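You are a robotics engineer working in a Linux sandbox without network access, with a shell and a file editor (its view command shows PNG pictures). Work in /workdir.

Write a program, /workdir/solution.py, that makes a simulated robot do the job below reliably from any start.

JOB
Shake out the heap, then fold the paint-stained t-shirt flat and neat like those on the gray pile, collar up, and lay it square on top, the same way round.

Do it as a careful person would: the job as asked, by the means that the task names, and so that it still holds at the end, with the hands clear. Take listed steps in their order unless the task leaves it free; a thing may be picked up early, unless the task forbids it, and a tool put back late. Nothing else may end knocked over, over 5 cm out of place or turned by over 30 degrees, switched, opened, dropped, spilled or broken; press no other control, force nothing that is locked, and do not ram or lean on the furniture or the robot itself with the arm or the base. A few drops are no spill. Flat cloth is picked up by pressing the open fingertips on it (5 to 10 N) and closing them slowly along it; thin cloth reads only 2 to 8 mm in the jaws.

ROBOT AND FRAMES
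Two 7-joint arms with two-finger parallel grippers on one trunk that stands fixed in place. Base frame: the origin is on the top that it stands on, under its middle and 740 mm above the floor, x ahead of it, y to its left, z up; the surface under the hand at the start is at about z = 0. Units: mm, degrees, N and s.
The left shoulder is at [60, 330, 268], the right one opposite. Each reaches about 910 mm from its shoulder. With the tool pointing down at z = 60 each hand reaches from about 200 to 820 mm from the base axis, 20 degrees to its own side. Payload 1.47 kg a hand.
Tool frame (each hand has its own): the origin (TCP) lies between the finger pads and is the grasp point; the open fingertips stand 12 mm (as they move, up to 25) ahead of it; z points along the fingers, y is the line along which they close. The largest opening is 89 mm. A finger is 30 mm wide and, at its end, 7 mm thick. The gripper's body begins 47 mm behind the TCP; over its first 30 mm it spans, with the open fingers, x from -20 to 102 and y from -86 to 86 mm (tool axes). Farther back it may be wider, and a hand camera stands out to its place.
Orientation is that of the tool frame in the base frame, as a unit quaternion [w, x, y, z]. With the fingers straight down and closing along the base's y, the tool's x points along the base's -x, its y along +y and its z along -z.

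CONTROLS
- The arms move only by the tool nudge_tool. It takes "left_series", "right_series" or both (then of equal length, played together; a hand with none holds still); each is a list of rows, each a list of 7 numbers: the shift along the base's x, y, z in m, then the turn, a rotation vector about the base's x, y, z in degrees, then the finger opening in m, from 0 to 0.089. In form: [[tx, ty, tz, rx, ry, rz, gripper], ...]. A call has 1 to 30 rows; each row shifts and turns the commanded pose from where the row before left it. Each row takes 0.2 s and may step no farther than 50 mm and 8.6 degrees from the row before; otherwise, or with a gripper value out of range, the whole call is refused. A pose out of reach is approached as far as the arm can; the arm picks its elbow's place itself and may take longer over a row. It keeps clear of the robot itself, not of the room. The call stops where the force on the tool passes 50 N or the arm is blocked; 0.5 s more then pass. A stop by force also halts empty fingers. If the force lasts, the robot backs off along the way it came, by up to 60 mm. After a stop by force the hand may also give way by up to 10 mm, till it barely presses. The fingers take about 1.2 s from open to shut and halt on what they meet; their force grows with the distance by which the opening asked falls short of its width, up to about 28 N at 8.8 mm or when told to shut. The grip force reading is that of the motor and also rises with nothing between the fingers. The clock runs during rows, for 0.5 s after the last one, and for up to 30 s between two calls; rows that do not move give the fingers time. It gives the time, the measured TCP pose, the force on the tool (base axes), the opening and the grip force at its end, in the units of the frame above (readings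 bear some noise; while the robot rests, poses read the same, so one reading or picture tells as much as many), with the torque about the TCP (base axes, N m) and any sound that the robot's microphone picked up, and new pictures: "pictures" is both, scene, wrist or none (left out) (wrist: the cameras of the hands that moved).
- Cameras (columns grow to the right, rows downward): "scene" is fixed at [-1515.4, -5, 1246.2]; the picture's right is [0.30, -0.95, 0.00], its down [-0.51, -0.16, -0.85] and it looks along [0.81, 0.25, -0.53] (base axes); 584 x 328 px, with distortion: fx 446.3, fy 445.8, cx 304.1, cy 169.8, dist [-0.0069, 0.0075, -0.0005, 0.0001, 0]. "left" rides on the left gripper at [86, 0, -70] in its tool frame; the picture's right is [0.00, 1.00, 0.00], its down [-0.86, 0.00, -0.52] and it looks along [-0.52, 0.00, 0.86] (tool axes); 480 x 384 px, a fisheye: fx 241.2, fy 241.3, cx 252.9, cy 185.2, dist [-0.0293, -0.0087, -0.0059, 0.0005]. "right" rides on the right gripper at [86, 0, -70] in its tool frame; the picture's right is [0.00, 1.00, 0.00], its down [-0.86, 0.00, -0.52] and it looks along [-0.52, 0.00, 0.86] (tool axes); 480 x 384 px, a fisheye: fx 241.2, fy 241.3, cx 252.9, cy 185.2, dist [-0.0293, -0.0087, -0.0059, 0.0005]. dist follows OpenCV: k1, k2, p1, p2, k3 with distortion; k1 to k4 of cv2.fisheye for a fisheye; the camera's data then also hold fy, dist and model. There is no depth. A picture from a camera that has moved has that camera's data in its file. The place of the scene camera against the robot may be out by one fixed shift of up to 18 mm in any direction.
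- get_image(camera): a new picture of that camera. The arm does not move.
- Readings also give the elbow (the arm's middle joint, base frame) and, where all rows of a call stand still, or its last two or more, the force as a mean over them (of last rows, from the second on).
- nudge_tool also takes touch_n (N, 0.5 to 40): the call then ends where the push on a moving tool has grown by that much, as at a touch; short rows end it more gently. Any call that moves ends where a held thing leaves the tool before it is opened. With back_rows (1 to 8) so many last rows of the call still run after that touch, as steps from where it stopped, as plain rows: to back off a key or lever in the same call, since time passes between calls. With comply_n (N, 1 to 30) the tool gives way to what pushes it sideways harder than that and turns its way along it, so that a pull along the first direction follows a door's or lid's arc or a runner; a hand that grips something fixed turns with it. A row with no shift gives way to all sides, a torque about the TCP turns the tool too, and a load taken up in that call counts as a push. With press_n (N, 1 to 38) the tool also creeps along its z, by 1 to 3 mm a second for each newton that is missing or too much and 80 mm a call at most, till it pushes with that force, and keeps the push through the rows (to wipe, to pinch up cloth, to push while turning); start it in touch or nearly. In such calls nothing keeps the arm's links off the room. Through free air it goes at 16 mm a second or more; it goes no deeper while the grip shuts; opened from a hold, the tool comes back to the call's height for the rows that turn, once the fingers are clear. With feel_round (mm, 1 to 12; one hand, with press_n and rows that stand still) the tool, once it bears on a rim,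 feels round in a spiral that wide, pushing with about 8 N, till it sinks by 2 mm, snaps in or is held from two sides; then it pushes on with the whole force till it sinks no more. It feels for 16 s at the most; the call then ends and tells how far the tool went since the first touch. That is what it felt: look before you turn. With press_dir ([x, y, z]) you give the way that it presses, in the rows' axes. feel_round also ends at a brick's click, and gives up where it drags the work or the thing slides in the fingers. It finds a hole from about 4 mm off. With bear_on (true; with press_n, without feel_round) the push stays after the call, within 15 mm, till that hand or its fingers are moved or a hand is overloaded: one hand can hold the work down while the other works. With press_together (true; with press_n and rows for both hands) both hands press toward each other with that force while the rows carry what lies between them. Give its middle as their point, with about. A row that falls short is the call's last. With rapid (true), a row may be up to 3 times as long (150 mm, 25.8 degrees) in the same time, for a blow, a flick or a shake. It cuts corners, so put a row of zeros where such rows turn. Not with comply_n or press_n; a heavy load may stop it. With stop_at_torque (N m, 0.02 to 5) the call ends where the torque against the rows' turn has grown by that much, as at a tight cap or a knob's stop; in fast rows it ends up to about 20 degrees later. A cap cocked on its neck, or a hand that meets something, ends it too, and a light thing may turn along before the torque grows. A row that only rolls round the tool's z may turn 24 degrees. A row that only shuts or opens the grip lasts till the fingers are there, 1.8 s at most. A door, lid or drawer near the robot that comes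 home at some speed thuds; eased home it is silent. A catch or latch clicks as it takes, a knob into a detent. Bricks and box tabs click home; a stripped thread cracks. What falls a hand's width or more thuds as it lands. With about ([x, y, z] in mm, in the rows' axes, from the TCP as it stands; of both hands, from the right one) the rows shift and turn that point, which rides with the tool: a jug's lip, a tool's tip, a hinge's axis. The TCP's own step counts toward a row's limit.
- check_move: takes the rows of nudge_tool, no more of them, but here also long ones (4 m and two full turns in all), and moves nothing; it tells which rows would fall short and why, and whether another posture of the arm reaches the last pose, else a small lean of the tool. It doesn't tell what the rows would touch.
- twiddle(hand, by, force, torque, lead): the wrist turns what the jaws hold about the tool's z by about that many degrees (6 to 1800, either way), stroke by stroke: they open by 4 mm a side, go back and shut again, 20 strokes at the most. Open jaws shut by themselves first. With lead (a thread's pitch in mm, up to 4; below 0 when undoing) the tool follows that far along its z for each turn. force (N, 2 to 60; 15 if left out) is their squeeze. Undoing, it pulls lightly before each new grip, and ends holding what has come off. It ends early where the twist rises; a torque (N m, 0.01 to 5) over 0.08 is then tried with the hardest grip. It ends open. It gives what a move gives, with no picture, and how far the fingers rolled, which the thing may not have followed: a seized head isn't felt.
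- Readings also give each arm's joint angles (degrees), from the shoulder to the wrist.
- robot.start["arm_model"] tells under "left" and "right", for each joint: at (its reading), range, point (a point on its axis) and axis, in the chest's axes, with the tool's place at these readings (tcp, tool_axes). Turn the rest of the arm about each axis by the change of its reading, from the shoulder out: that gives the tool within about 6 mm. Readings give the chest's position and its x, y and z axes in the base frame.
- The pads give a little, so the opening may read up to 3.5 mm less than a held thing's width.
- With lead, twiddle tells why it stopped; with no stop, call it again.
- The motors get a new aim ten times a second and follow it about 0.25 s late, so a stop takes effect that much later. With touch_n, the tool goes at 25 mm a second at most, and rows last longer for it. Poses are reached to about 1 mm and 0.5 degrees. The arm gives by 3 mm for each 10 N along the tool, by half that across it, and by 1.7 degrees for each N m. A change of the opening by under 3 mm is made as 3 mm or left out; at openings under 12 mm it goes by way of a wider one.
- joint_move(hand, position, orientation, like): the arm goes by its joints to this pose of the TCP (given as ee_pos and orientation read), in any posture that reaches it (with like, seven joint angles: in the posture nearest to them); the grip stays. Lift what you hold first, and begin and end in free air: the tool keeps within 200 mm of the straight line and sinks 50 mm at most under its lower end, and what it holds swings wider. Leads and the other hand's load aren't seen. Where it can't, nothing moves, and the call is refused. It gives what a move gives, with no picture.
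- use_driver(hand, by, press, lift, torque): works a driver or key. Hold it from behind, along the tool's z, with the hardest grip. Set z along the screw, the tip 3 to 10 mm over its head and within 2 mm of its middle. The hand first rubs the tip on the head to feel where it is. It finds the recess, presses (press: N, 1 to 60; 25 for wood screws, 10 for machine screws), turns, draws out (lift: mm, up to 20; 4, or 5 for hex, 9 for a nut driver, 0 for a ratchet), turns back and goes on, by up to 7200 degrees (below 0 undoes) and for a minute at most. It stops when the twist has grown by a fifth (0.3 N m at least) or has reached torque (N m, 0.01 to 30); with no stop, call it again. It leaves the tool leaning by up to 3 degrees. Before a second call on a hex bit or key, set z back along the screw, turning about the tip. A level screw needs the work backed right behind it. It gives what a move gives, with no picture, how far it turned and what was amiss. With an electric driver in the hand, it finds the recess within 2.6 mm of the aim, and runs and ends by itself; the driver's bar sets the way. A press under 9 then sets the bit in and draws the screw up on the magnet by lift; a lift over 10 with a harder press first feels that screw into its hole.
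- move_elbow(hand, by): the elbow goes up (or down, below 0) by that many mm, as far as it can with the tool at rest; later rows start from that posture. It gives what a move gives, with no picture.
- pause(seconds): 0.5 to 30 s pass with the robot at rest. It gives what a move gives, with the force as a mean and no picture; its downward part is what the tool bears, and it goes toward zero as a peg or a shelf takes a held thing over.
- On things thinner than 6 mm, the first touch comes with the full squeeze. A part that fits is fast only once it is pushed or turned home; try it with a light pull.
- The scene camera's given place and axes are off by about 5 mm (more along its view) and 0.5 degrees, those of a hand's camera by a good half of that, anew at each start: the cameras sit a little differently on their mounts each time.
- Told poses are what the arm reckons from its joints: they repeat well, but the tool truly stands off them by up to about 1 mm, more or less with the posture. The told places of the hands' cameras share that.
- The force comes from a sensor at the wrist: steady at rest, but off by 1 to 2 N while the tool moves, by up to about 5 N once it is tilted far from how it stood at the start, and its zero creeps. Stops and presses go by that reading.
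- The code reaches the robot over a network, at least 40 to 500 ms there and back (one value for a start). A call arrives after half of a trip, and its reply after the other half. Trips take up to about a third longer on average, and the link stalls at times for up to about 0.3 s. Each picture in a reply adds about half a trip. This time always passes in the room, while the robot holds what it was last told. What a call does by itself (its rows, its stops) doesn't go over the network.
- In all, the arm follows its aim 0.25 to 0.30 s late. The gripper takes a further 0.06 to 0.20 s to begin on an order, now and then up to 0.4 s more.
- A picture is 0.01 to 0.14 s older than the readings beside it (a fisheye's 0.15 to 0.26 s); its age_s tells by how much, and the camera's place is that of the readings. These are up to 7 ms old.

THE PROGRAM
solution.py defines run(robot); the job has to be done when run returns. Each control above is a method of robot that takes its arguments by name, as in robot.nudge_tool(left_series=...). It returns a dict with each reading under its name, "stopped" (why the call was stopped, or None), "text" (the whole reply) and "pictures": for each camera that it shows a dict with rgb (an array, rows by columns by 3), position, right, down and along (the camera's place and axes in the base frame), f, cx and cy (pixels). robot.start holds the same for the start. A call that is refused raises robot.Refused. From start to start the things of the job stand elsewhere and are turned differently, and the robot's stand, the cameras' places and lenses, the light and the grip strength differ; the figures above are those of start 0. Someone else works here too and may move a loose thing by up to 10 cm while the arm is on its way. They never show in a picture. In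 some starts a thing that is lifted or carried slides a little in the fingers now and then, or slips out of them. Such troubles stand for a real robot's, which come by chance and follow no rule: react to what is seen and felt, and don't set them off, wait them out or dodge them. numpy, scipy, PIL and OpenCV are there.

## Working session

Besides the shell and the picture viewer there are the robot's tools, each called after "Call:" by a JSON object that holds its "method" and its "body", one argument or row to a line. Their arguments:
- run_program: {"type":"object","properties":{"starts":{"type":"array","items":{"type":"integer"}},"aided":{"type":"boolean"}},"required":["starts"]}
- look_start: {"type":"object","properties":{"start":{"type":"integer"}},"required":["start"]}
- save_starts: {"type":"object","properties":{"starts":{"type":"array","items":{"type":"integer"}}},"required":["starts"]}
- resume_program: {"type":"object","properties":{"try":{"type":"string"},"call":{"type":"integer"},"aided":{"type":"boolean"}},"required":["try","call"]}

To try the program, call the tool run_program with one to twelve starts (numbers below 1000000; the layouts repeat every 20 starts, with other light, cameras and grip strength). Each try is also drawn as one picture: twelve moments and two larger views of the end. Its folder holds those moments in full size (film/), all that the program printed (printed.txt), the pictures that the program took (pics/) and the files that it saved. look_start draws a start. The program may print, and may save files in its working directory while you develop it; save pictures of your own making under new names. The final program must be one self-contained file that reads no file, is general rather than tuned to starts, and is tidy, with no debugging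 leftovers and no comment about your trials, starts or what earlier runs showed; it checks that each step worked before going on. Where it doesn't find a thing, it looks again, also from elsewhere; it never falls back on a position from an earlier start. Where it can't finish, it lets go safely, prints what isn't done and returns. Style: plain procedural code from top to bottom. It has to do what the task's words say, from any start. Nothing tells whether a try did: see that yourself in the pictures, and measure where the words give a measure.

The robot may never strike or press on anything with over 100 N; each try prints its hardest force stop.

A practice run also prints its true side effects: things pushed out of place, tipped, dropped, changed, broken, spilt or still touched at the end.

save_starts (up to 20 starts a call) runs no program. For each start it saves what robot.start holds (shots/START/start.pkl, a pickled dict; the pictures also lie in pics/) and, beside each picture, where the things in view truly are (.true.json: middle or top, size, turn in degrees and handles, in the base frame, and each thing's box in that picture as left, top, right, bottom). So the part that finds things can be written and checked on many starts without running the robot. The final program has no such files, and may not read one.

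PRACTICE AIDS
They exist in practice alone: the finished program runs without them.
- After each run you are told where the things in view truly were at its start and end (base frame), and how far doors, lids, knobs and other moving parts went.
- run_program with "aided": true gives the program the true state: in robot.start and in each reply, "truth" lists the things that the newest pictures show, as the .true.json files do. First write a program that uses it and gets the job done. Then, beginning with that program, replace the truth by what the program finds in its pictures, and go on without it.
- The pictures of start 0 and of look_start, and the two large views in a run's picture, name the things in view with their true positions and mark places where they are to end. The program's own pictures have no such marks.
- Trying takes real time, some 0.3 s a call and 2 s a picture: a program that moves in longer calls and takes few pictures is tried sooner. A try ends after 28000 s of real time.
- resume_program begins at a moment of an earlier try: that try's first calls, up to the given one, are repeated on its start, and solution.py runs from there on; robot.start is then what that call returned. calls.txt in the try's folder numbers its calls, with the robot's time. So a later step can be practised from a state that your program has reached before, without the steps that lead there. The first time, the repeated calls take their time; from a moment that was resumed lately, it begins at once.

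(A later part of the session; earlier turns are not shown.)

```bash
cd /workdir && for s in 27 28 29 30; do echo "=== $s"; grep -v "^gap" runs/023_start$s/out.txt | cut -c1-170; done
```

```text
=== 27
   truth #0 [[261, -98, 2], [224, 36, 1], [340, 1, 2], [200, -57, 1], [173, 170, 2]] open 0.13 top 131.0 down
pile [426. 454.  18. 348. 280.]
   swivel right -9 [-6. 35.] joint j1 1 err 1.0
pinched #10 t=20.0 wall=302 | l [328, 38, 0] w=14.0 ff=22 F=[-3.9, -1.4, 19.3] | r [500, -350, 620] w=88.7 ff=0 F=[0.1, 0.0, 0.1]
   truth #15 [[456, -334, 2], [463, -271, 34], [486, -322, 68], [416, -144, 1], [446, -183, 10]] open 0.14 top 139.0 down
pinched #16 t=41.7 wall=808 | l [400, 330, 480] w=59.6 ff=0 F=[0.3, -0.1, 0.2] | r [444, -50, 0] w=10.1 ff=25 F=[1.9, -2.3, 15.4]
   truth #20 [[445, -278, 2], [414, -268, 2], [525, -373, 1], [483, -313, 248], [468, -323, 194]] open 0.1 top 378.0 up
pinched #21 t=59.9 wall=1202 | l [396, -248, 0] w=7.2 ff=17 F=[-1.2, 0.2, 7.9] | r [480, -340, 345] w=8.5 ff=20 F=[0.0, 0.5, -0.7]
   truth #27 [[583, 87, 628], [571, 72, 404], [588, -329, 205], [638, -345, 582], [650, -412, 528]] open 0.12 top 698.0 up
laid #28 t=75.8 wall=1659 | l [227, -23, 318] w=6.5 ff=14 F=[1.1, -1.8, -0.7] | r [340, -409, 225] w=7.6 ff=19 F=[0.4, 2.0, -0.2]
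   truth #29 [[206, 41, 284], [185, -6, 29], [561, -291, 2], [347, -402, 130], [351, -452, 72]] open 0.26 top 352.0 up
   ribs 110 218
   held fit [ 177. -772.   88.] 0.0 0.0
   turn ('left', 0)
   truth #32 [[271, 25, 36], [174, 29, 2], [561, -290, 2], [347, -413, 50], [331, -466, 6]] open 0.3 top 187.0 up
pinched #33 t=89.3 wall=1954 | l [542, -274, 4] w=3.6 ff=24 F=[-0.6, -0.6, 3.0] | r [340, -409, 150] w=7.6 ff=19 F=[0.2, 0.8, -0.7]
   truth #42 [[528, -295, 154], [560, 8, 173], [604, 87, 672], [567, -297, 653], [654, -273, 577]] open 0.14 top 694.0 down
laid #43 t=110.1 wall=2425 | l [222, 4, 318] w=3.6 ff=24 F=[1.5, -2.8, -0.4] | r [340, -409, 225] w=7.2 ff=18 F=[-0.2, 2.8, 0.0]
   truth #44 [[625, -321, 2], [510, 43, 2], [225, 20, 312], [284, -357, 244], [336, -297, 142]] open 0.42 top 337.0 up
   truth #45 [[625, -321, 2], [510, 43, 2], [225, 20, 312], [284, -357, 244], [330, -298, 140]] open 0.42 top 337.0 up
   ribs 17 412
   truth #47 [[581, -326, 2], [465, 38, 2], [226, 20, 362], [284, -358, 294], [327, -299, 189]] open 0.36 top 387.0 up
   turn ('right', 50)
   truth #50 [[582, -326, 2], [454, 34, 3], [223, 23, 146], [255, -311, 52], [340, -260, 10]] open 0.41 top 170.0 up
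pinched #51 t=124.1 wall=2755 | l [222, 4, 150] w=3.6 ff=23 F=[0.3, -0.5, 0.6] | r [448, 18, 0] w=3.2 ff=19 F=[0.7, -0.4, 5.7]
   truth #61 [[670, -429, 234], [601, -367, 684], [611, 166, 678], [563, 38, 52], [562, -18, 397]] open 0.1 top 692.0 down
   swivel right 14 [-10.  26.] joint j1 0 err 0.0
laid #63 t=146.9 wall=3169 | l [205, 90, 318] w=3.2 ff=23 F=[0.9, -1.8, -0.2] | r [340, -409, 225] w=3.2 ff=19 F=[0.1, 1.8, 0.3]
   truth #64 [[602, -369, 2], [340, -404, 230], [215, 102, 310], [621, 86, 1], [280, -59, 36]] open 0.48 top 335.0 down
   ribs 103 544
   held fit [ 378. -445.  102.] 10240.0 16324.0
   turn ('left', 0)
   truth #67 [[603, -370, 2], [341, -404, 155], [271, 8, 12], [617, 87, 1], [279, -74, 2]] open 0.51 top 169.0 down
pinched #68 t=164.2 wall=3474 | l [608, 100, 0] w=7.9 ff=4 F=[0.0, -1.5, 5.3] | r [340, -409, 150] w=3.2 ff=19 F=[0.4, 0.2, -0.2]
   truth #75 [[615, -44, 380], [600, -366, 685], [577, -130, 199], [601, 377, 683], [599, 215, 338]] open 0.15 top 695.0 down
   truth #77 [[410, -46, 6], [334, -365, 245], [562, -141, 1], [302, 377, 240], [443, 211, 2]] open 0.37 top 266.0 up
   ribs 36 22
   turn ('left', 0)
   truth #80 [[413, -56, 6], [334, -366, 155], [565, -141, 1], [297, 316, 62], [434, 200, 2]] open 0.46 top 168.0 up
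pinched #81 t=191.3 wall=4109 | l [544, -128, 0] w=4.0 ff=19 F=[-0.4, -0.6, 3.0] | r [330, -370, 150] w=3.2 ff=19 F=[0.2, 0.7, -0.3]
   truth #88 [[583, -439, 263], [600, -365, 685], [598, 179, 681], [595, 4, 45], [609, 181, 360]] open 0.1 top 696.0 up
laid #89 t=207.7 wall=4784 | l [206, 86, 318] w=4.0 ff=19 F=[1.1, -2.5, -0.5] | r [340, -409, 225] w=3.2 ff=19 F=[-0.1, 2.3, 0.1]
   truth #90 [[547, -417, 2], [341, -403, 230], [212, 111, 331], [624, 119, 1], [246, 152, 14]] open 0.55 top 345.0 down
   ribs 97 291
   held fit [ 334. -453.   96.] 524.0 4016.0
folded #92 t=212.6 wall=4957 | l [329, 110, 18] w=4.0 ff=19 F=[0.2, -2.3, 0.1] | r [329, -412, 18] w=3.2 ff=19 F=[0.5, 2.1, 0.1]
   truth #94 [[546, -417, 2], [330, -413, 27], [379, 127, 14], [623, 119, 1], [245, 152, 2]] open 0.63 top 47.0 down
   ribs 94 454
   flat fit [ 350. -460.   98.] 3296.0 stains 0.0 layout [ 412.         -435.84000747  101.        ]
   hem top 23.0 651.4017857142857
side #96 t=229.4 wall=5363 | l [379, 174, -1] w=3.6 ff=19 F=[1.1, -0.5, 8.3] | r [460, -399, -1] w=8.5 ff=4 F=[0.3, -0.2, 10.8]
TIME CAP
=== 28
   truth #0 [[98, 90, 2], [230, 47, 1], [137, -30, 2], [166, 118, 1], [370, 16, 2]] open 0.13 top 131.0 down
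pile [411. 483. -18. 357. 283.]
pinched #9 t=15.8 wall=263 | l [350, 22, 0] w=8.7 ff=26 F=[-1.7, 0.0, 16.0] | r [500, -350, 620] w=88.7 ff=0 F=[-0.6, 0.2, 1.1]
   truth #14 [[421, -19, 2], [464, -67, 2], [509, -238, 26], [363, -116, 34], [467, -363, 10]] open 0.17 top 101.0 down
pinched #15 t=40.0 wall=707 | l [400, 330, 480] w=59.7 ff=0 F=[0.0, 0.0, -0.3] | r [430, -12, 0] w=8.4 ff=3 F=[0.8, 0.4, 5.5]
   swivel right -7 [ 0. 31.] joint j1 -2 err 1.0
   truth #20 [[469, -339, 342], [476, -269, 70], [567, -56, 12], [410, -192, 23], [511, -142, 4]] open 0.19 top 365.0 down
pinched #21 t=56.8 wall=973 | l [546, -60, 0] w=4.1 ff=25 F=[-0.5, -0.5, 3.9] | r [480, -340, 345] w=3.5 ff=21 F=[-0.1, 0.0, -0.2]
   truth #30 [[597, -375, 670], [549, -67, 400], [600, 313, 680], [583, -106, 211], [596, 223, 394]] open 0.13 top 717.0 down
   truth #32 [[322, -375, 235], [311, -77, 2], [300, 313, 241], [589, -106, 1], [403, 222, 3]] open 0.36 top 286.0 down
   ribs 55 77
   turn ('left', 0)
   truth #35 [[321, -375, 146], [309, -89, 1], [400, 318, 5], [589, -106, 1], [401, 217, 3]] open 0.41 top 168.0 down
pinched #36 t=86.0 wall=1555 | l [568, -104, 0] w=3.5 ff=18 F=[-0.9, -0.8, 2.9] | r [330, -370, 150] w=3.5 ff=21 F=[0.1, 0.3, -0.3]
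   truth #43 [[598, -374, 671], [526, -354, 277], [582, -13, 45], [598, 173, 681], [572, 175, 347]] open 0.1 top 695.0 down
laid #44 t=101.9 wall=1860 | l [204, 101, 318] w=3.5 ff=18 F=[1.0, -2.0, -0.8] | r [340, -404, 225] w=3.5 ff=22 F=[-0.5, 2.0, 0.8]
   truth #45 [[337, -412, 222], [530, -431, 2], [642, 95, 1], [207, 113, 325], [275, 170, 17]] open 0.56 top 340.0 up
   ribs 88 169
   held fit [ 321. -453.   93.] 20.0 4352.0
folded #47 t=106.2 wall=1934 | l [327, 125, 18] w=3.5 ff=18 F=[0.2, -1.8, 0.2] | r [329, -406, 18] w=3.5 ff=22 F=[1.2, 1.3, -0.7]
   truth #49 [[340, -387, 21], [530, -431, 2], [642, 95, 1], [350, 129, 24], [274, 171, 2]] open 0.64 top 44.0 up
   ribs 90 489
   flat fit [ 307. -445.   92.] 2892.0 stains 544.0 layout [ 412. -430.  101.]
   hem top 12.0 651.4017857142857
side #51 t=121.5 wall=2196 | l [409, 181, -1] w=8.4 ff=3 F=[-0.1, -0.8, 8.0] | r [424, -408, -1] w=8.7 ff=4 F=[1.3, -0.2, 7.5]
   truth #60 [[587, -377, 279], [621, -377, 531], [645, 166, 421], [550, 135, 164], [613, 272, 505]] open 0.12 top 634.0 up
laid #61 t=138.4 wall=2481 | l [179, 216, 12] w=3.5 ff=23 F=[1.8, -0.8, 5.1] | r [301, -417, 12] w=3.5 ff=19 F=[0.5, 1.7, 0.6]
   truth #63 [[623, -368, 2], [386, -403, 14], [393, 154, 10], [639, 176, 1], [275, 235, 4]] open 0.73 top 27.0 down
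   ribs 101 796
   flat fit [ 410. -415.  102.] 0.0 stains 0.0 layout [ 412. -430.  101.]
   hem top -3.0 661.0
   swivel right 7 [ 1. 28.] joint j1 -7 err 1.0
side #66 t=156.0 wall=2751 | l [391, 229, -1] w=6.1 ff=6 F=[-0.4, -0.5, 9.3] | r [521, -371, -1] w=4.1 ff=28 F=[-0.2, -0.1, 6.2]
   truth #73 [[622, -394, 536], [603, -370, 290], [563, 147, 174], [629, 155, 411], [599, 281, 529]] open 0.11 top 636.0 down
laid #74 t=170.2 wall=3001 | l [181, 205, 12] w=5.2 ff=4 F=[0.7, -1.6, 1.8] | r [304, -432, 12] w=3.5 ff=28 F=[0.5, 2.4, 0.6]
   truth #76 [[384, -421, 6], [610, -362, 2], [631, 169, 1], [407, 136, 5], [255, 232, 2]] open 0.71 top 22.0 up
   ribs 102 746
   flat fit [ 394. -416.  102.] 0.0 stains 932.0 layout [ 412. -430.  101.]
   hem top -1.0 662.0
   swivel right 6 [ 7. 29.] joint j1 -7 err 0.0
side #79 t=187.9 wall=3277 | l [382, 229, -1] w=4.3 ff=19 F=[0.6, -1.6, 9.0] | r [505, -371, -1] w=8.4 ff=4 F=[-1.9, 0.3, 8.7]
   truth #86 [[600, -388, 301], [615, -389, 541], [636, 150, 414], [556, 127, 181], [607, 272, 518]] open 0.12 top 636.0 up
inward #87 t=203.2 wall=3516 | l [170, 213, 186] w=3.5 ff=18 F=[0.0, -2.5, -0.6] | r [215, -426, 186] w=4.1 ff=23 F=[-0.1, 2.2, -0.4]
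outward #88 t=206.6 wall=3576 | l [512, 236, 14] w=3.5 ff=18 F=[-0.6, -2.4, 0.4] | r [556, -402, 14] w=4.1 ff=23 F=[-0.4, 1.7, 1.6]
   truth #90 [[390, -422, 2], [488, -418, 3], [321, 112, 13], [486, 102, 1], [421, 237, 2]] open 0.51 top 33.0 up
   strip [ 455. -427.   94.] [-136.0, -137.0, -138.0, -140.0, -141.0, -142.0, -141.0, -141.0, -138.0, -139.0, -138.0, -137.0, -135.0, -134.0, -131.0] [132.0, 114.0, 135.0
waist #95 t=223.6 wall=3748 | l [534, -103, -3] w=6.4 ff=17 F=[-0.7, 2.6, 10.1] | r [331, -117, -3] w=7.5 ff=22 F=[0.6, -1.6, 14.5]
   short 0.0
   swivel left -30 [  5. 198.] joint j1 42 err 3.0
hanging #98 t=235.5 wall=4303 | l [258, 638, 418] w=6.4 ff=16 F=[-0.9, -2.4, -0.7] | r [194, 445, 418] w=7.2 ff=20 F=[0.0, 1.7, -0.9]
   truth #99 [[188, 454, 143], [261, 626, 109], [201, 562, 153], [217, 522, 189], [154, 534, 108]] open 0.08 top 454.0 up
down #100 t=240.8 wall=4546 | l [569, 535, 72] w=6.4 ff=17 F=[-1.0, -0.4, -0.1] | r [504, 341, 72] w=7.2 ff=21 F=[-0.6, 0.1, 0.7]
done #102 t=246.8 wall=4627 | l [359, 484, 490] w=88.7 ff=0 F=[-0.3, -0.2, -0.1] | r [430, -130, 480] w=88.7 ff=0 F=[-0.2, -0.1, 0.5]
   truth #103 [[265, 429, 60], [325, 640, 50], [317, 552, 59], [330, 498, 54], [233, 540, 50]] open 0.3 top 89.0 down
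   ribs 162 261
   over [27.19563669 24.03330251] axis 162.0 -18.434955001467358
The shirt does not lie square on the pile.
off pile #105 t=253.0 wall=4858 | l [409, 484, 54] w=7.5 ff=23 F=[0.0, 0.4, 4.4] | r [430, -130, 480] w=88.7 ff=0 F=[-0.2, -0.1, 0.7]
   swivel left -8 [-1. 26.] joint j1 128 err 7.0
   swivel left -5 [10. 33.] elbow j1 130 err 2.0
   truth #112 [[411, -137, 1], [376, -122, 2], [298, -78, 34], [327, -99, 66], [314, -90, 3]] open 0.13 top 136.0 down
pile [412. 482. -18. 359. 282.]
pinched #119 t=279.1 wall=5596 | l [492, -88, 0] w=8.1 ff=18 F=[-0.8, -0.6, 11.6] | r [500, -350, 620] w=88.7 ff=0 F=[-0.5, 0.0, 1.7]
TIME CAP
=== 29
   truth #0 [[211, 180, 2], [236, 44, 1], [124, 89, 2], [268, 134, 1], [275, -94, 2]] open 0.13 top 131.0 down
pile [457. 460.   5. 370. 284.]
   swivel right -7 [ 3. 36.] joint j1 0 err 1.0
pinched #10 t=16.1 wall=285 | l [322, 60, 0] w=35.6 ff=18 F=[-1.7, -1.4, 12.5] | r [500, -350, 620] w=88.7 ff=0 F=[0.1, 0.3, -0.7]
   OFF #11 t=17.7 wall=345 | l [460, 60, 830] w=0.0 ff=21 F=[-0.1, -0.5, 0.5] | r [500, -350, 620] w=88.7 ff=0 F=[-0.2, 0.3, -0.6]
['stopped in row 4 (left hand): the held thing left the tool; the commanded pose is now the measured one']
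A step failed: stopped in row 4 (left hand): the held thing left the tool; the commanded pose is now the measured one
   truth #12 [[207, 184, 2], [236, 49, 1], [120, 81, 3], [289, 133, 1], [280, -96, 2]] open 0.14 top 104.0 down
pile [456. 458.   4. 370. 284.]
pinched #23 t=36.8 wall=471 | l [344, 66, 0] w=33.1 ff=21 F=[-1.7, 0.0, 12.7] | r [500, -350, 620] w=88.7 ff=0 F=[-0.1, 0.4, -1.0]
   OFF #24 t=38.2 wall=501 | l [460, 60, 830] w=0.0 ff=22 F=[-0.1, -0.6, 0.3] | r [500, -350, 620] w=88.7 ff=0 F=[-0.1, 0.2, -1.1]
['stopped in row 3 (left hand): the held thing left the tool; the commanded pose is now the measured one']
A step failed: stopped in row 3 (left hand): the held thing left the tool; the commanded pose is now the measured one
   truth #25 [[205, 185, 2], [239, 51, 1], [118, 67, 3], [303, 132, 1], [295, -92, 2]] open 0.15 top 99.0 down
pile [456. 458.   4. 370. 284.]
pinched #36 t=56.9 wall=698 | l [358, 70, 0] w=29.2 ff=21 F=[-2.4, 0.2, 13.5] | r [500, -350, 620] w=88.7 ff=0 F=[0.0, 0.2, -1.0]
   OFF #37 t=58.3 wall=732 | l [460, 60, 830] w=0.0 ff=21 F=[0.3, 0.0, 0.2] | r [500, -350, 620] w=88.7 ff=0 F=[-0.1, 0.3, -0.8]
['stopped in row 3 (left hand): the held thing left the tool; the commanded pose is now the measured one']
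A step failed: stopped in row 3 (left hand): the held thing left the tool; the commanded pose is now the measured one
   truth #38 [[205, 185, 2], [242, 52, 1], [120, 50, 3], [319, 128, 1], [309, -88, 2]] open 0.16 top 97.0 down
pile [457. 459.   5. 370. 284.]
pinched #49 t=77.8 wall=883 | l [376, 64, 0] w=5.9 ff=19 F=[-0.3, 0.4, 17.1] | r [500, -350, 620] w=88.7 ff=0 F=[0.0, 0.2, -1.0]
   truth #54 [[412, -12, 14], [464, 45, 2], [439, -136, 1], [429, -262, 53], [443, -270, 5]] open 0.22 top 120.0 down
pinched #55 t=97.4 wall=1191 | l [400, 330, 480] w=59.9 ff=0 F=[0.1, 0.0, 0.1] | r [470, 88, 0] w=4.0 ff=28 F=[0.8, -0.1, 4.6]
   truth #59 [[318, -364, 15], [440, -335, 331], [515, -270, 27], [502, -204, 8], [474, -119, 10]] open 0.16 top 375.0 up
pinched #60 t=112.8 wall=1514 | l [418, -70, 0] w=5.2 ff=20 F=[-0.8, -1.0, 5.1] | r [480, -340, 345] w=4.0 ff=28 F=[-0.1, -0.1, -0.5]
   truth #67 [[565, -250, 285], [581, -371, 650], [650, -43, 411], [596, 211, 420], [620, 229, 650]] open 0.14 top 699.0 up
   truth #69 [[461, -258, 5], [297, -370, 231], [393, -38, 2], [340, 202, 4], [311, 228, 202]] open 0.2 top 271.0 down
   ribs 112 57
   turn ('left', 0)
   truth #72 [[462, -258, 5], [294, -374, 144], [382, -55, 2], [339, 185, 3], [334, 165, 29]] open 0.3 top 180.0 down
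pinched #73 t=138.4 wall=2036 | l [464, -234, 0] w=4.0 ff=21 F=[-0.5, -1.1, 3.6] | r [330, -370, 150] w=4.0 ff=28 F=[0.2, 0.2, -0.4]
   truth #80 [[605, 10, 675], [585, -378, 644], [618, -336, 225], [524, -37, 164], [565, -246, 97]] open 0.1 top 700.0 up
laid #81 t=154.5 wall=2352 | l [237, -67, 318] w=3.6 ff=19 F=[0.6, -1.5, -0.5] | r [340, -404, 225] w=4.0 ff=28 F=[-0.5, 1.5, -0.5]
   truth #82 [[244, -52, 321], [322, -421, 209], [610, -411, 17], [551, -11, 1], [684, -189, 2]] open 0.5 top 338.0 up
   ribs 8 91
   truth #85 [[244, -52, 421], [323, -421, 308], [517, -423, 17], [440, -18, 1], [581, -197, 2]] open 0.38 top 438.0 up
   turn ('right', 50)
   truth #88 [[243, -52, 153], [360, -377, 22], [516, -423, 17], [438, -19, 1], [581, -197, 2]] open 0.46 top 170.0 up
pinched #89 t=167.6 wall=2647 | l [237, -67, 150] w=3.6 ff=19 F=[-0.2, -0.2, 0.3] | r [462, -4, 0] w=5.6 ff=17 F=[0.5, -1.2, 5.1]
   truth #98 [[604, 176, 679], [571, 43, 327], [604, -316, 123], [604, -372, 594], [684, -333, 485]] open 0.11 top 701.0 up
   swivel right 14 [-9. 26.] joint j1 0 err 1.0
laid #100 t=188.9 wall=3030 | l [204, 102, 318] w=3.6 ff=20 F=[0.1, -1.5, -0.6] | r [340, -404, 225] w=4.9 ff=28 F=[-0.2, 2.3, -0.6]
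   truth #101 [[211, 115, 320], [306, -18, 6], [666, -206, 1], [343, -408, 159], [428, -417, 39]] open 0.45 top 337.0 up
   truth #102 [[211, 116, 320], [306, -18, 6], [666, -206, 1], [343, -408, 159], [428, -422, 38]] open 0.45 top 336.0 up
   ribs 107 245
   held fit [ 274. -685.   85.] 4912.0 736.0
   truth #104 [[212, 115, 420], [182, -26, 54], [541, -216, 1], [335, -409, 257], [389, -402, 115]] open 0.27 top 437.0 up
   truth #105 [[212, 115, 420], [165, -31, 55], [541, -216, 1], [335, -409, 257], [389, -403, 115]] open 0.28 top 437.0 up
   turn ('left', 0)
   truth #107 [[288, 43, 16], [147, -34, 7], [541, -216, 1], [336, -429, 78], [348, -385, 12]] open 0.35 top 173.0 up
pinched #108 t=203.6 wall=3363 | l [526, -198, 1] w=4.3 ff=28 F=[-0.1, -0.6, 3.0] | r [340, -404, 150] w=4.9 ff=28 F=[-0.2, 0.0, -0.4]
   truth #117 [[535, -323, 101], [614, 84, 165], [600, 191, 682], [598, -319, 663], [660, -186, 607]] open 0.15 top 702.0 up
   truth #119 [[435, -321, 2], [600, 69, 3], [302, 190, 245], [316, -316, 230], [356, -182, 152]] open 0.39 top 263.0 up
   ribs 179 84
   turn ('right', 50)
   truth #122 [[432, -318, 2], [601, 69, 3], [302, 190, 156], [316, -243, 12], [378, -123, 6]] open 0.43 top 172.0 up
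pinched #123 t=230.8 wall=3978 | l [300, 177, 150] w=4.0 ff=28 F=[-0.4, -0.3, 0.0] | r [584, 76, 0] w=4.9 ff=27 F=[0.0, -0.6, 3.0]
   truth #131 [[682, -372, 248], [601, -370, 677], [602, 146, 678], [567, 1, 53], [565, -44, 398]] open 0.09 top 697.0 down
   swivel right 12 [-3. 26.] joint j1 0 err 1.0
laid #133 t=249.7 wall=4711 | l [210, 73, 318] w=4.0 ff=28 F=[0.5, -2.0, -0.7] | r [340, -404, 225] w=4.3 ff=28 F=[-0.8, 1.5, -0.6]
   truth #134 [[591, -417, 5], [340, -404, 221], [215, 84, 322], [613, 79, 1], [282, -77, 34]] open 0.47 top 338.0 down
   ribs 100 373
   held fit [ 372. -475.  101.] 10680.0 22504.0
   truth #137 [[571, -417, 5], [340, -404, 271], [215, 84, 372], [587, 75, 1], [272, -74, 76]] open 0.44 top 389.0 down
   turn ('left', 0)
   truth #140 [[571, -417, 5], [340, -404, 146], [273, 11, 16], [582, 76, 1], [247, -85, 1]] open 0.49 top 178.0 down
pinched #141 t=263.4 wall=5161 | l [576, 82, 0] w=4.9 ff=24 F=[-0.2, -0.7, 3.5] | r [340, -404, 150] w=4.3 ff=28 F=[-0.7, 0.1, -0.4]
   truth #149 [[642, -74, 375], [604, -370, 676], [576, -175, 221], [599, 355, 680], [600, 180, 353]] open 0.15 top 697.0 down
   truth #151 [[413, -71, 9], [331, -369, 234], [539, -173, 1], [300, 356, 242], [404, 179, 2]] open 0.32 top 266.0 up
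   ribs 43 24
   turn ('left', 0)
TIME CAP
=== 30
   truth #0 [[94, 0, 2], [226, 46, 1], [198, -72, 2], [131, 64, 1], [356, 105, 2]] open 0.13 top 131.0 down
pile [437. 507.  16. 353. 285.]
pinched #9 t=15.5 wall=256 | l [344, 68, 0] w=11.5 ff=25 F=[-2.0, -3.2, 15.8] | r [500, -350, 620] w=88.8 ff=0 F=[-0.2, 0.6, -0.1]
   truth #14 [[439, -55, 2], [415, -129, 2], [469, -245, 14], [442, -116, 38], [511, -281, 2]] open 0.14 top 121.0 up
pinched #15 t=40.3 wall=711 | l [400, 330, 480] w=59.6 ff=0 F=[0.0, 0.2, -0.1] | r [430, -70, 0] w=7.6 ff=5 F=[0.2, -1.2, 5.7]
   swivel right -7 [-1. 30.] joint j1 -1 err 1.0
   truth #20 [[492, -338, 353], [369, -387, 2], [425, -131, 1], [447, -212, 55], [520, -159, 2]] open 0.17 top 369.0 down
pinched #21 t=62.6 wall=1114 | l [454, -82, 0] w=6.9 ff=5 F=[-1.8, -0.9, 8.8] | r [480, -340, 345] w=3.9 ff=28 F=[0.2, 0.1, -0.4]
   truth #30 [[600, -360, 690], [579, -136, 336], [581, 239, 644], [620, -63, 284], [599, 244, 497]] open 0.12 top 701.0 down
   truth #32 [[338, -362, 249], [374, -152, 3], [265, 245, 207], [497, -58, 1], [300, 242, 59]] open 0.24 top 270.0 up
   ribs 117 47
   turn ('left', 0)
   truth #35 [[339, -362, 158], [372, -160, 2], [281, 252, 11], [497, -59, 1], [338, 220, 2]] open 0.28 top 174.0 up
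pinched #36 t=96.7 wall=1867 | l [488, -76, 0] w=6.9 ff=3 F=[-0.3, -0.9, 4.0] | r [330, -370, 150] w=3.9 ff=28 F=[0.5, 0.6, -0.4]
   truth #42 [[601, -360, 690], [533, -381, 249], [593, -44, 32], [595, 110, 683], [597, 126, 330]] open 0.09 top 701.0 down
laid #43 t=112.9 wall=2169 | l [213, 58, 318] w=3.7 ff=28 F=[0.3, -0.7, -0.7] | r [340, -404, 225] w=3.9 ff=28 F=[0.1, 1.9, 0.1]
   truth #44 [[342, -391, 232], [550, -458, 6], [665, 51, 11], [209, 49, 321], [299, 134, 6]] open 0.56 top 341.0 up
   ribs 89 234
   held fit [ 324. -484.   90.] 500.0 9420.0
folded #46 t=118.5 wall=2257 | l [336, 82, 18] w=3.2 ff=28 F=[-0.5, -0.4, 0.2] | r [329, -406, 18] w=3.9 ff=28 F=[0.2, 0.7, 0.6]
   truth #48 [[356, -392, 18], [550, -458, 6], [665, 51, 11], [344, 70, 17], [299, 135, 2]] open 0.65 top 46.0 up
   ribs 90 667
   flat fit [ 316. -484.   90.] 5572.0 stains 524.0 layout [ 412. -430.  101.]
   hem top 24.0 633.0
side #50 t=135.2 wall=2505 | l [437, 121, -1] w=3.9 ff=28 F=[-1.1, 1.0, 8.4] | r [434, -438, 0] w=7.1 ff=4 F=[1.4, -0.4, 11.2]
   truth #60 [[601, -355, 286], [625, -343, 534], [626, 170, 429], [577, 116, 169], [602, 277, 504]] open 0.11 top 636.0 up
laid #61 t=154.0 wall=2864 | l [181, 205, 12] w=3.9 ff=28 F=[0.8, -1.7, 1.8] | r [299, -405, 12] w=3.2 ff=28 F=[0.7, 2.2, 1.8]
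   truth #63 [[604, -371, 14], [366, -370, 6], [380, 158, 15], [640, 161, 1], [272, 245, 2]] open 0.71 top 30.0 down
   ribs 97 776
   flat fit [ 379. -414.   99.] 0.0 stains 0.0 layout [ 412. -430.  101.]
   hem top 1.0 652.0
   swivel right 6 [ 8. 27.] joint j1 -9 err 1.0
side #66 t=176.4 wall=3244 | l [401, 221, -1] w=6.0 ff=4 F=[-0.1, -1.2, 8.9] | r [492, -373, -1] w=6.9 ff=6 F=[-0.6, 0.0, 9.7]
   truth #73 [[628, -393, 537], [597, -377, 284], [577, 146, 162], [636, 148, 420], [602, 283, 516]] open 0.11 top 635.0 down
laid #74 t=192.0 wall=3491 | l [182, 196, 12] w=3.7 ff=28 F=[0.7, -0.7, 3.4] | r [304, -428, 12] w=5.5 ff=4 F=[0.2, 2.5, 1.3]
   truth #76 [[394, -418, 9], [626, -367, 4], [640, 180, 1], [398, 135, 10], [261, 235, 2]] open 0.72 top 27.0 up
   ribs 99 627
   flat fit [ 391. -417.  100.] 0.0 stains 924.0 layout [ 412. -430.  101.]
   hem top -4.0 659.0
   swivel right 6 [ 7. 28.] joint j1 -7 err 2.0
side #79 t=210.4 wall=3710 | l [399, 225, -1] w=6.9 ff=5 F=[-0.8, -0.7, 12.5] | r [504, -378, -1] w=6.9 ff=5 F=[0.1, 0.2, 8.9]
   truth #86 [[590, -384, 280], [617, -374, 524], [628, 157, 416], [574, 132, 164], [607, 277, 506]] open 0.1 top 636.0 up
inward #87 t=225.8 wall=4324 | l [171, 210, 186] w=3.7 ff=28 F=[0.0, -1.4, -0.4] | r [215, -429, 186] w=3.7 ff=28 F=[0.1, 2.1, -0.5]
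outward #88 t=229.4 wall=4457 | l [512, 233, 14] w=3.7 ff=28 F=[-0.6, -1.3, 0.1] | r [557, -405, 14] w=3.7 ff=28 F=[-0.9, 2.4, 0.8]
   truth #90 [[413, -412, 7], [465, -404, 2], [321, 123, 8], [510, 109, 1], [406, 249, 2]] open 0.5 top 23.0 up
   strip [ 449. -419.   93.] [-132.0, -133.0, -132.0, -136.0, -135.0, -136.0, -135.0, -137.0, -136.0, -133.0, -132.0, -129.0, -129.0, -128.0, -127.0] [124.0, nan, 125.0, 
waist #95 t=247.0 wall=4783 | l [529, -96, -3] w=8.5 ff=25 F=[0.2, -0.8, 10.4] | r [334, -107, -3] w=6.9 ff=21 F=[-1.2, 2.2, 18.0]
   short 44.0
hanging #97 t=255.7 wall=5173 | l [232, 520, 418] w=7.1 ff=22 F=[-0.4, -0.2, -0.7] | r [287, 331, 418] w=6.4 ff=19 F=[-0.5, -0.9, -1.7]
   truth #98 [[295, 376, 122], [247, 499, 120], [248, 413, 159], [268, 432, 187], [225, 397, 94]] open 0.07 top 447.0 up
down #99 t=261.1 wall=5447 | l [504, 598, 72] w=7.6 ff=22 F=[-0.7, -0.3, 0.6] | r [558, 410, 72] w=6.4 ff=20 F=[-1.1, -0.7, -0.7]
done #103 t=271.8 wall=5674 | l [388, 508, 490] w=88.3 ff=0 F=[-0.4, 0.9, -0.1] | r [430, -130, 480] w=88.8 ff=0 F=[0.4, 0.0, -0.2]
   truth #104 [[323, 391, 52], [333, 540, 69], [328, 456, 56], [358, 463, 53], [266, 435, 50]] open 0.28 top 94.0 down
   ribs 18 267
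   over [30.03029294 20.62683938] axis 18.0 16.1443444166579
The shirt does not lie square on the pile.
TIME CAP
```

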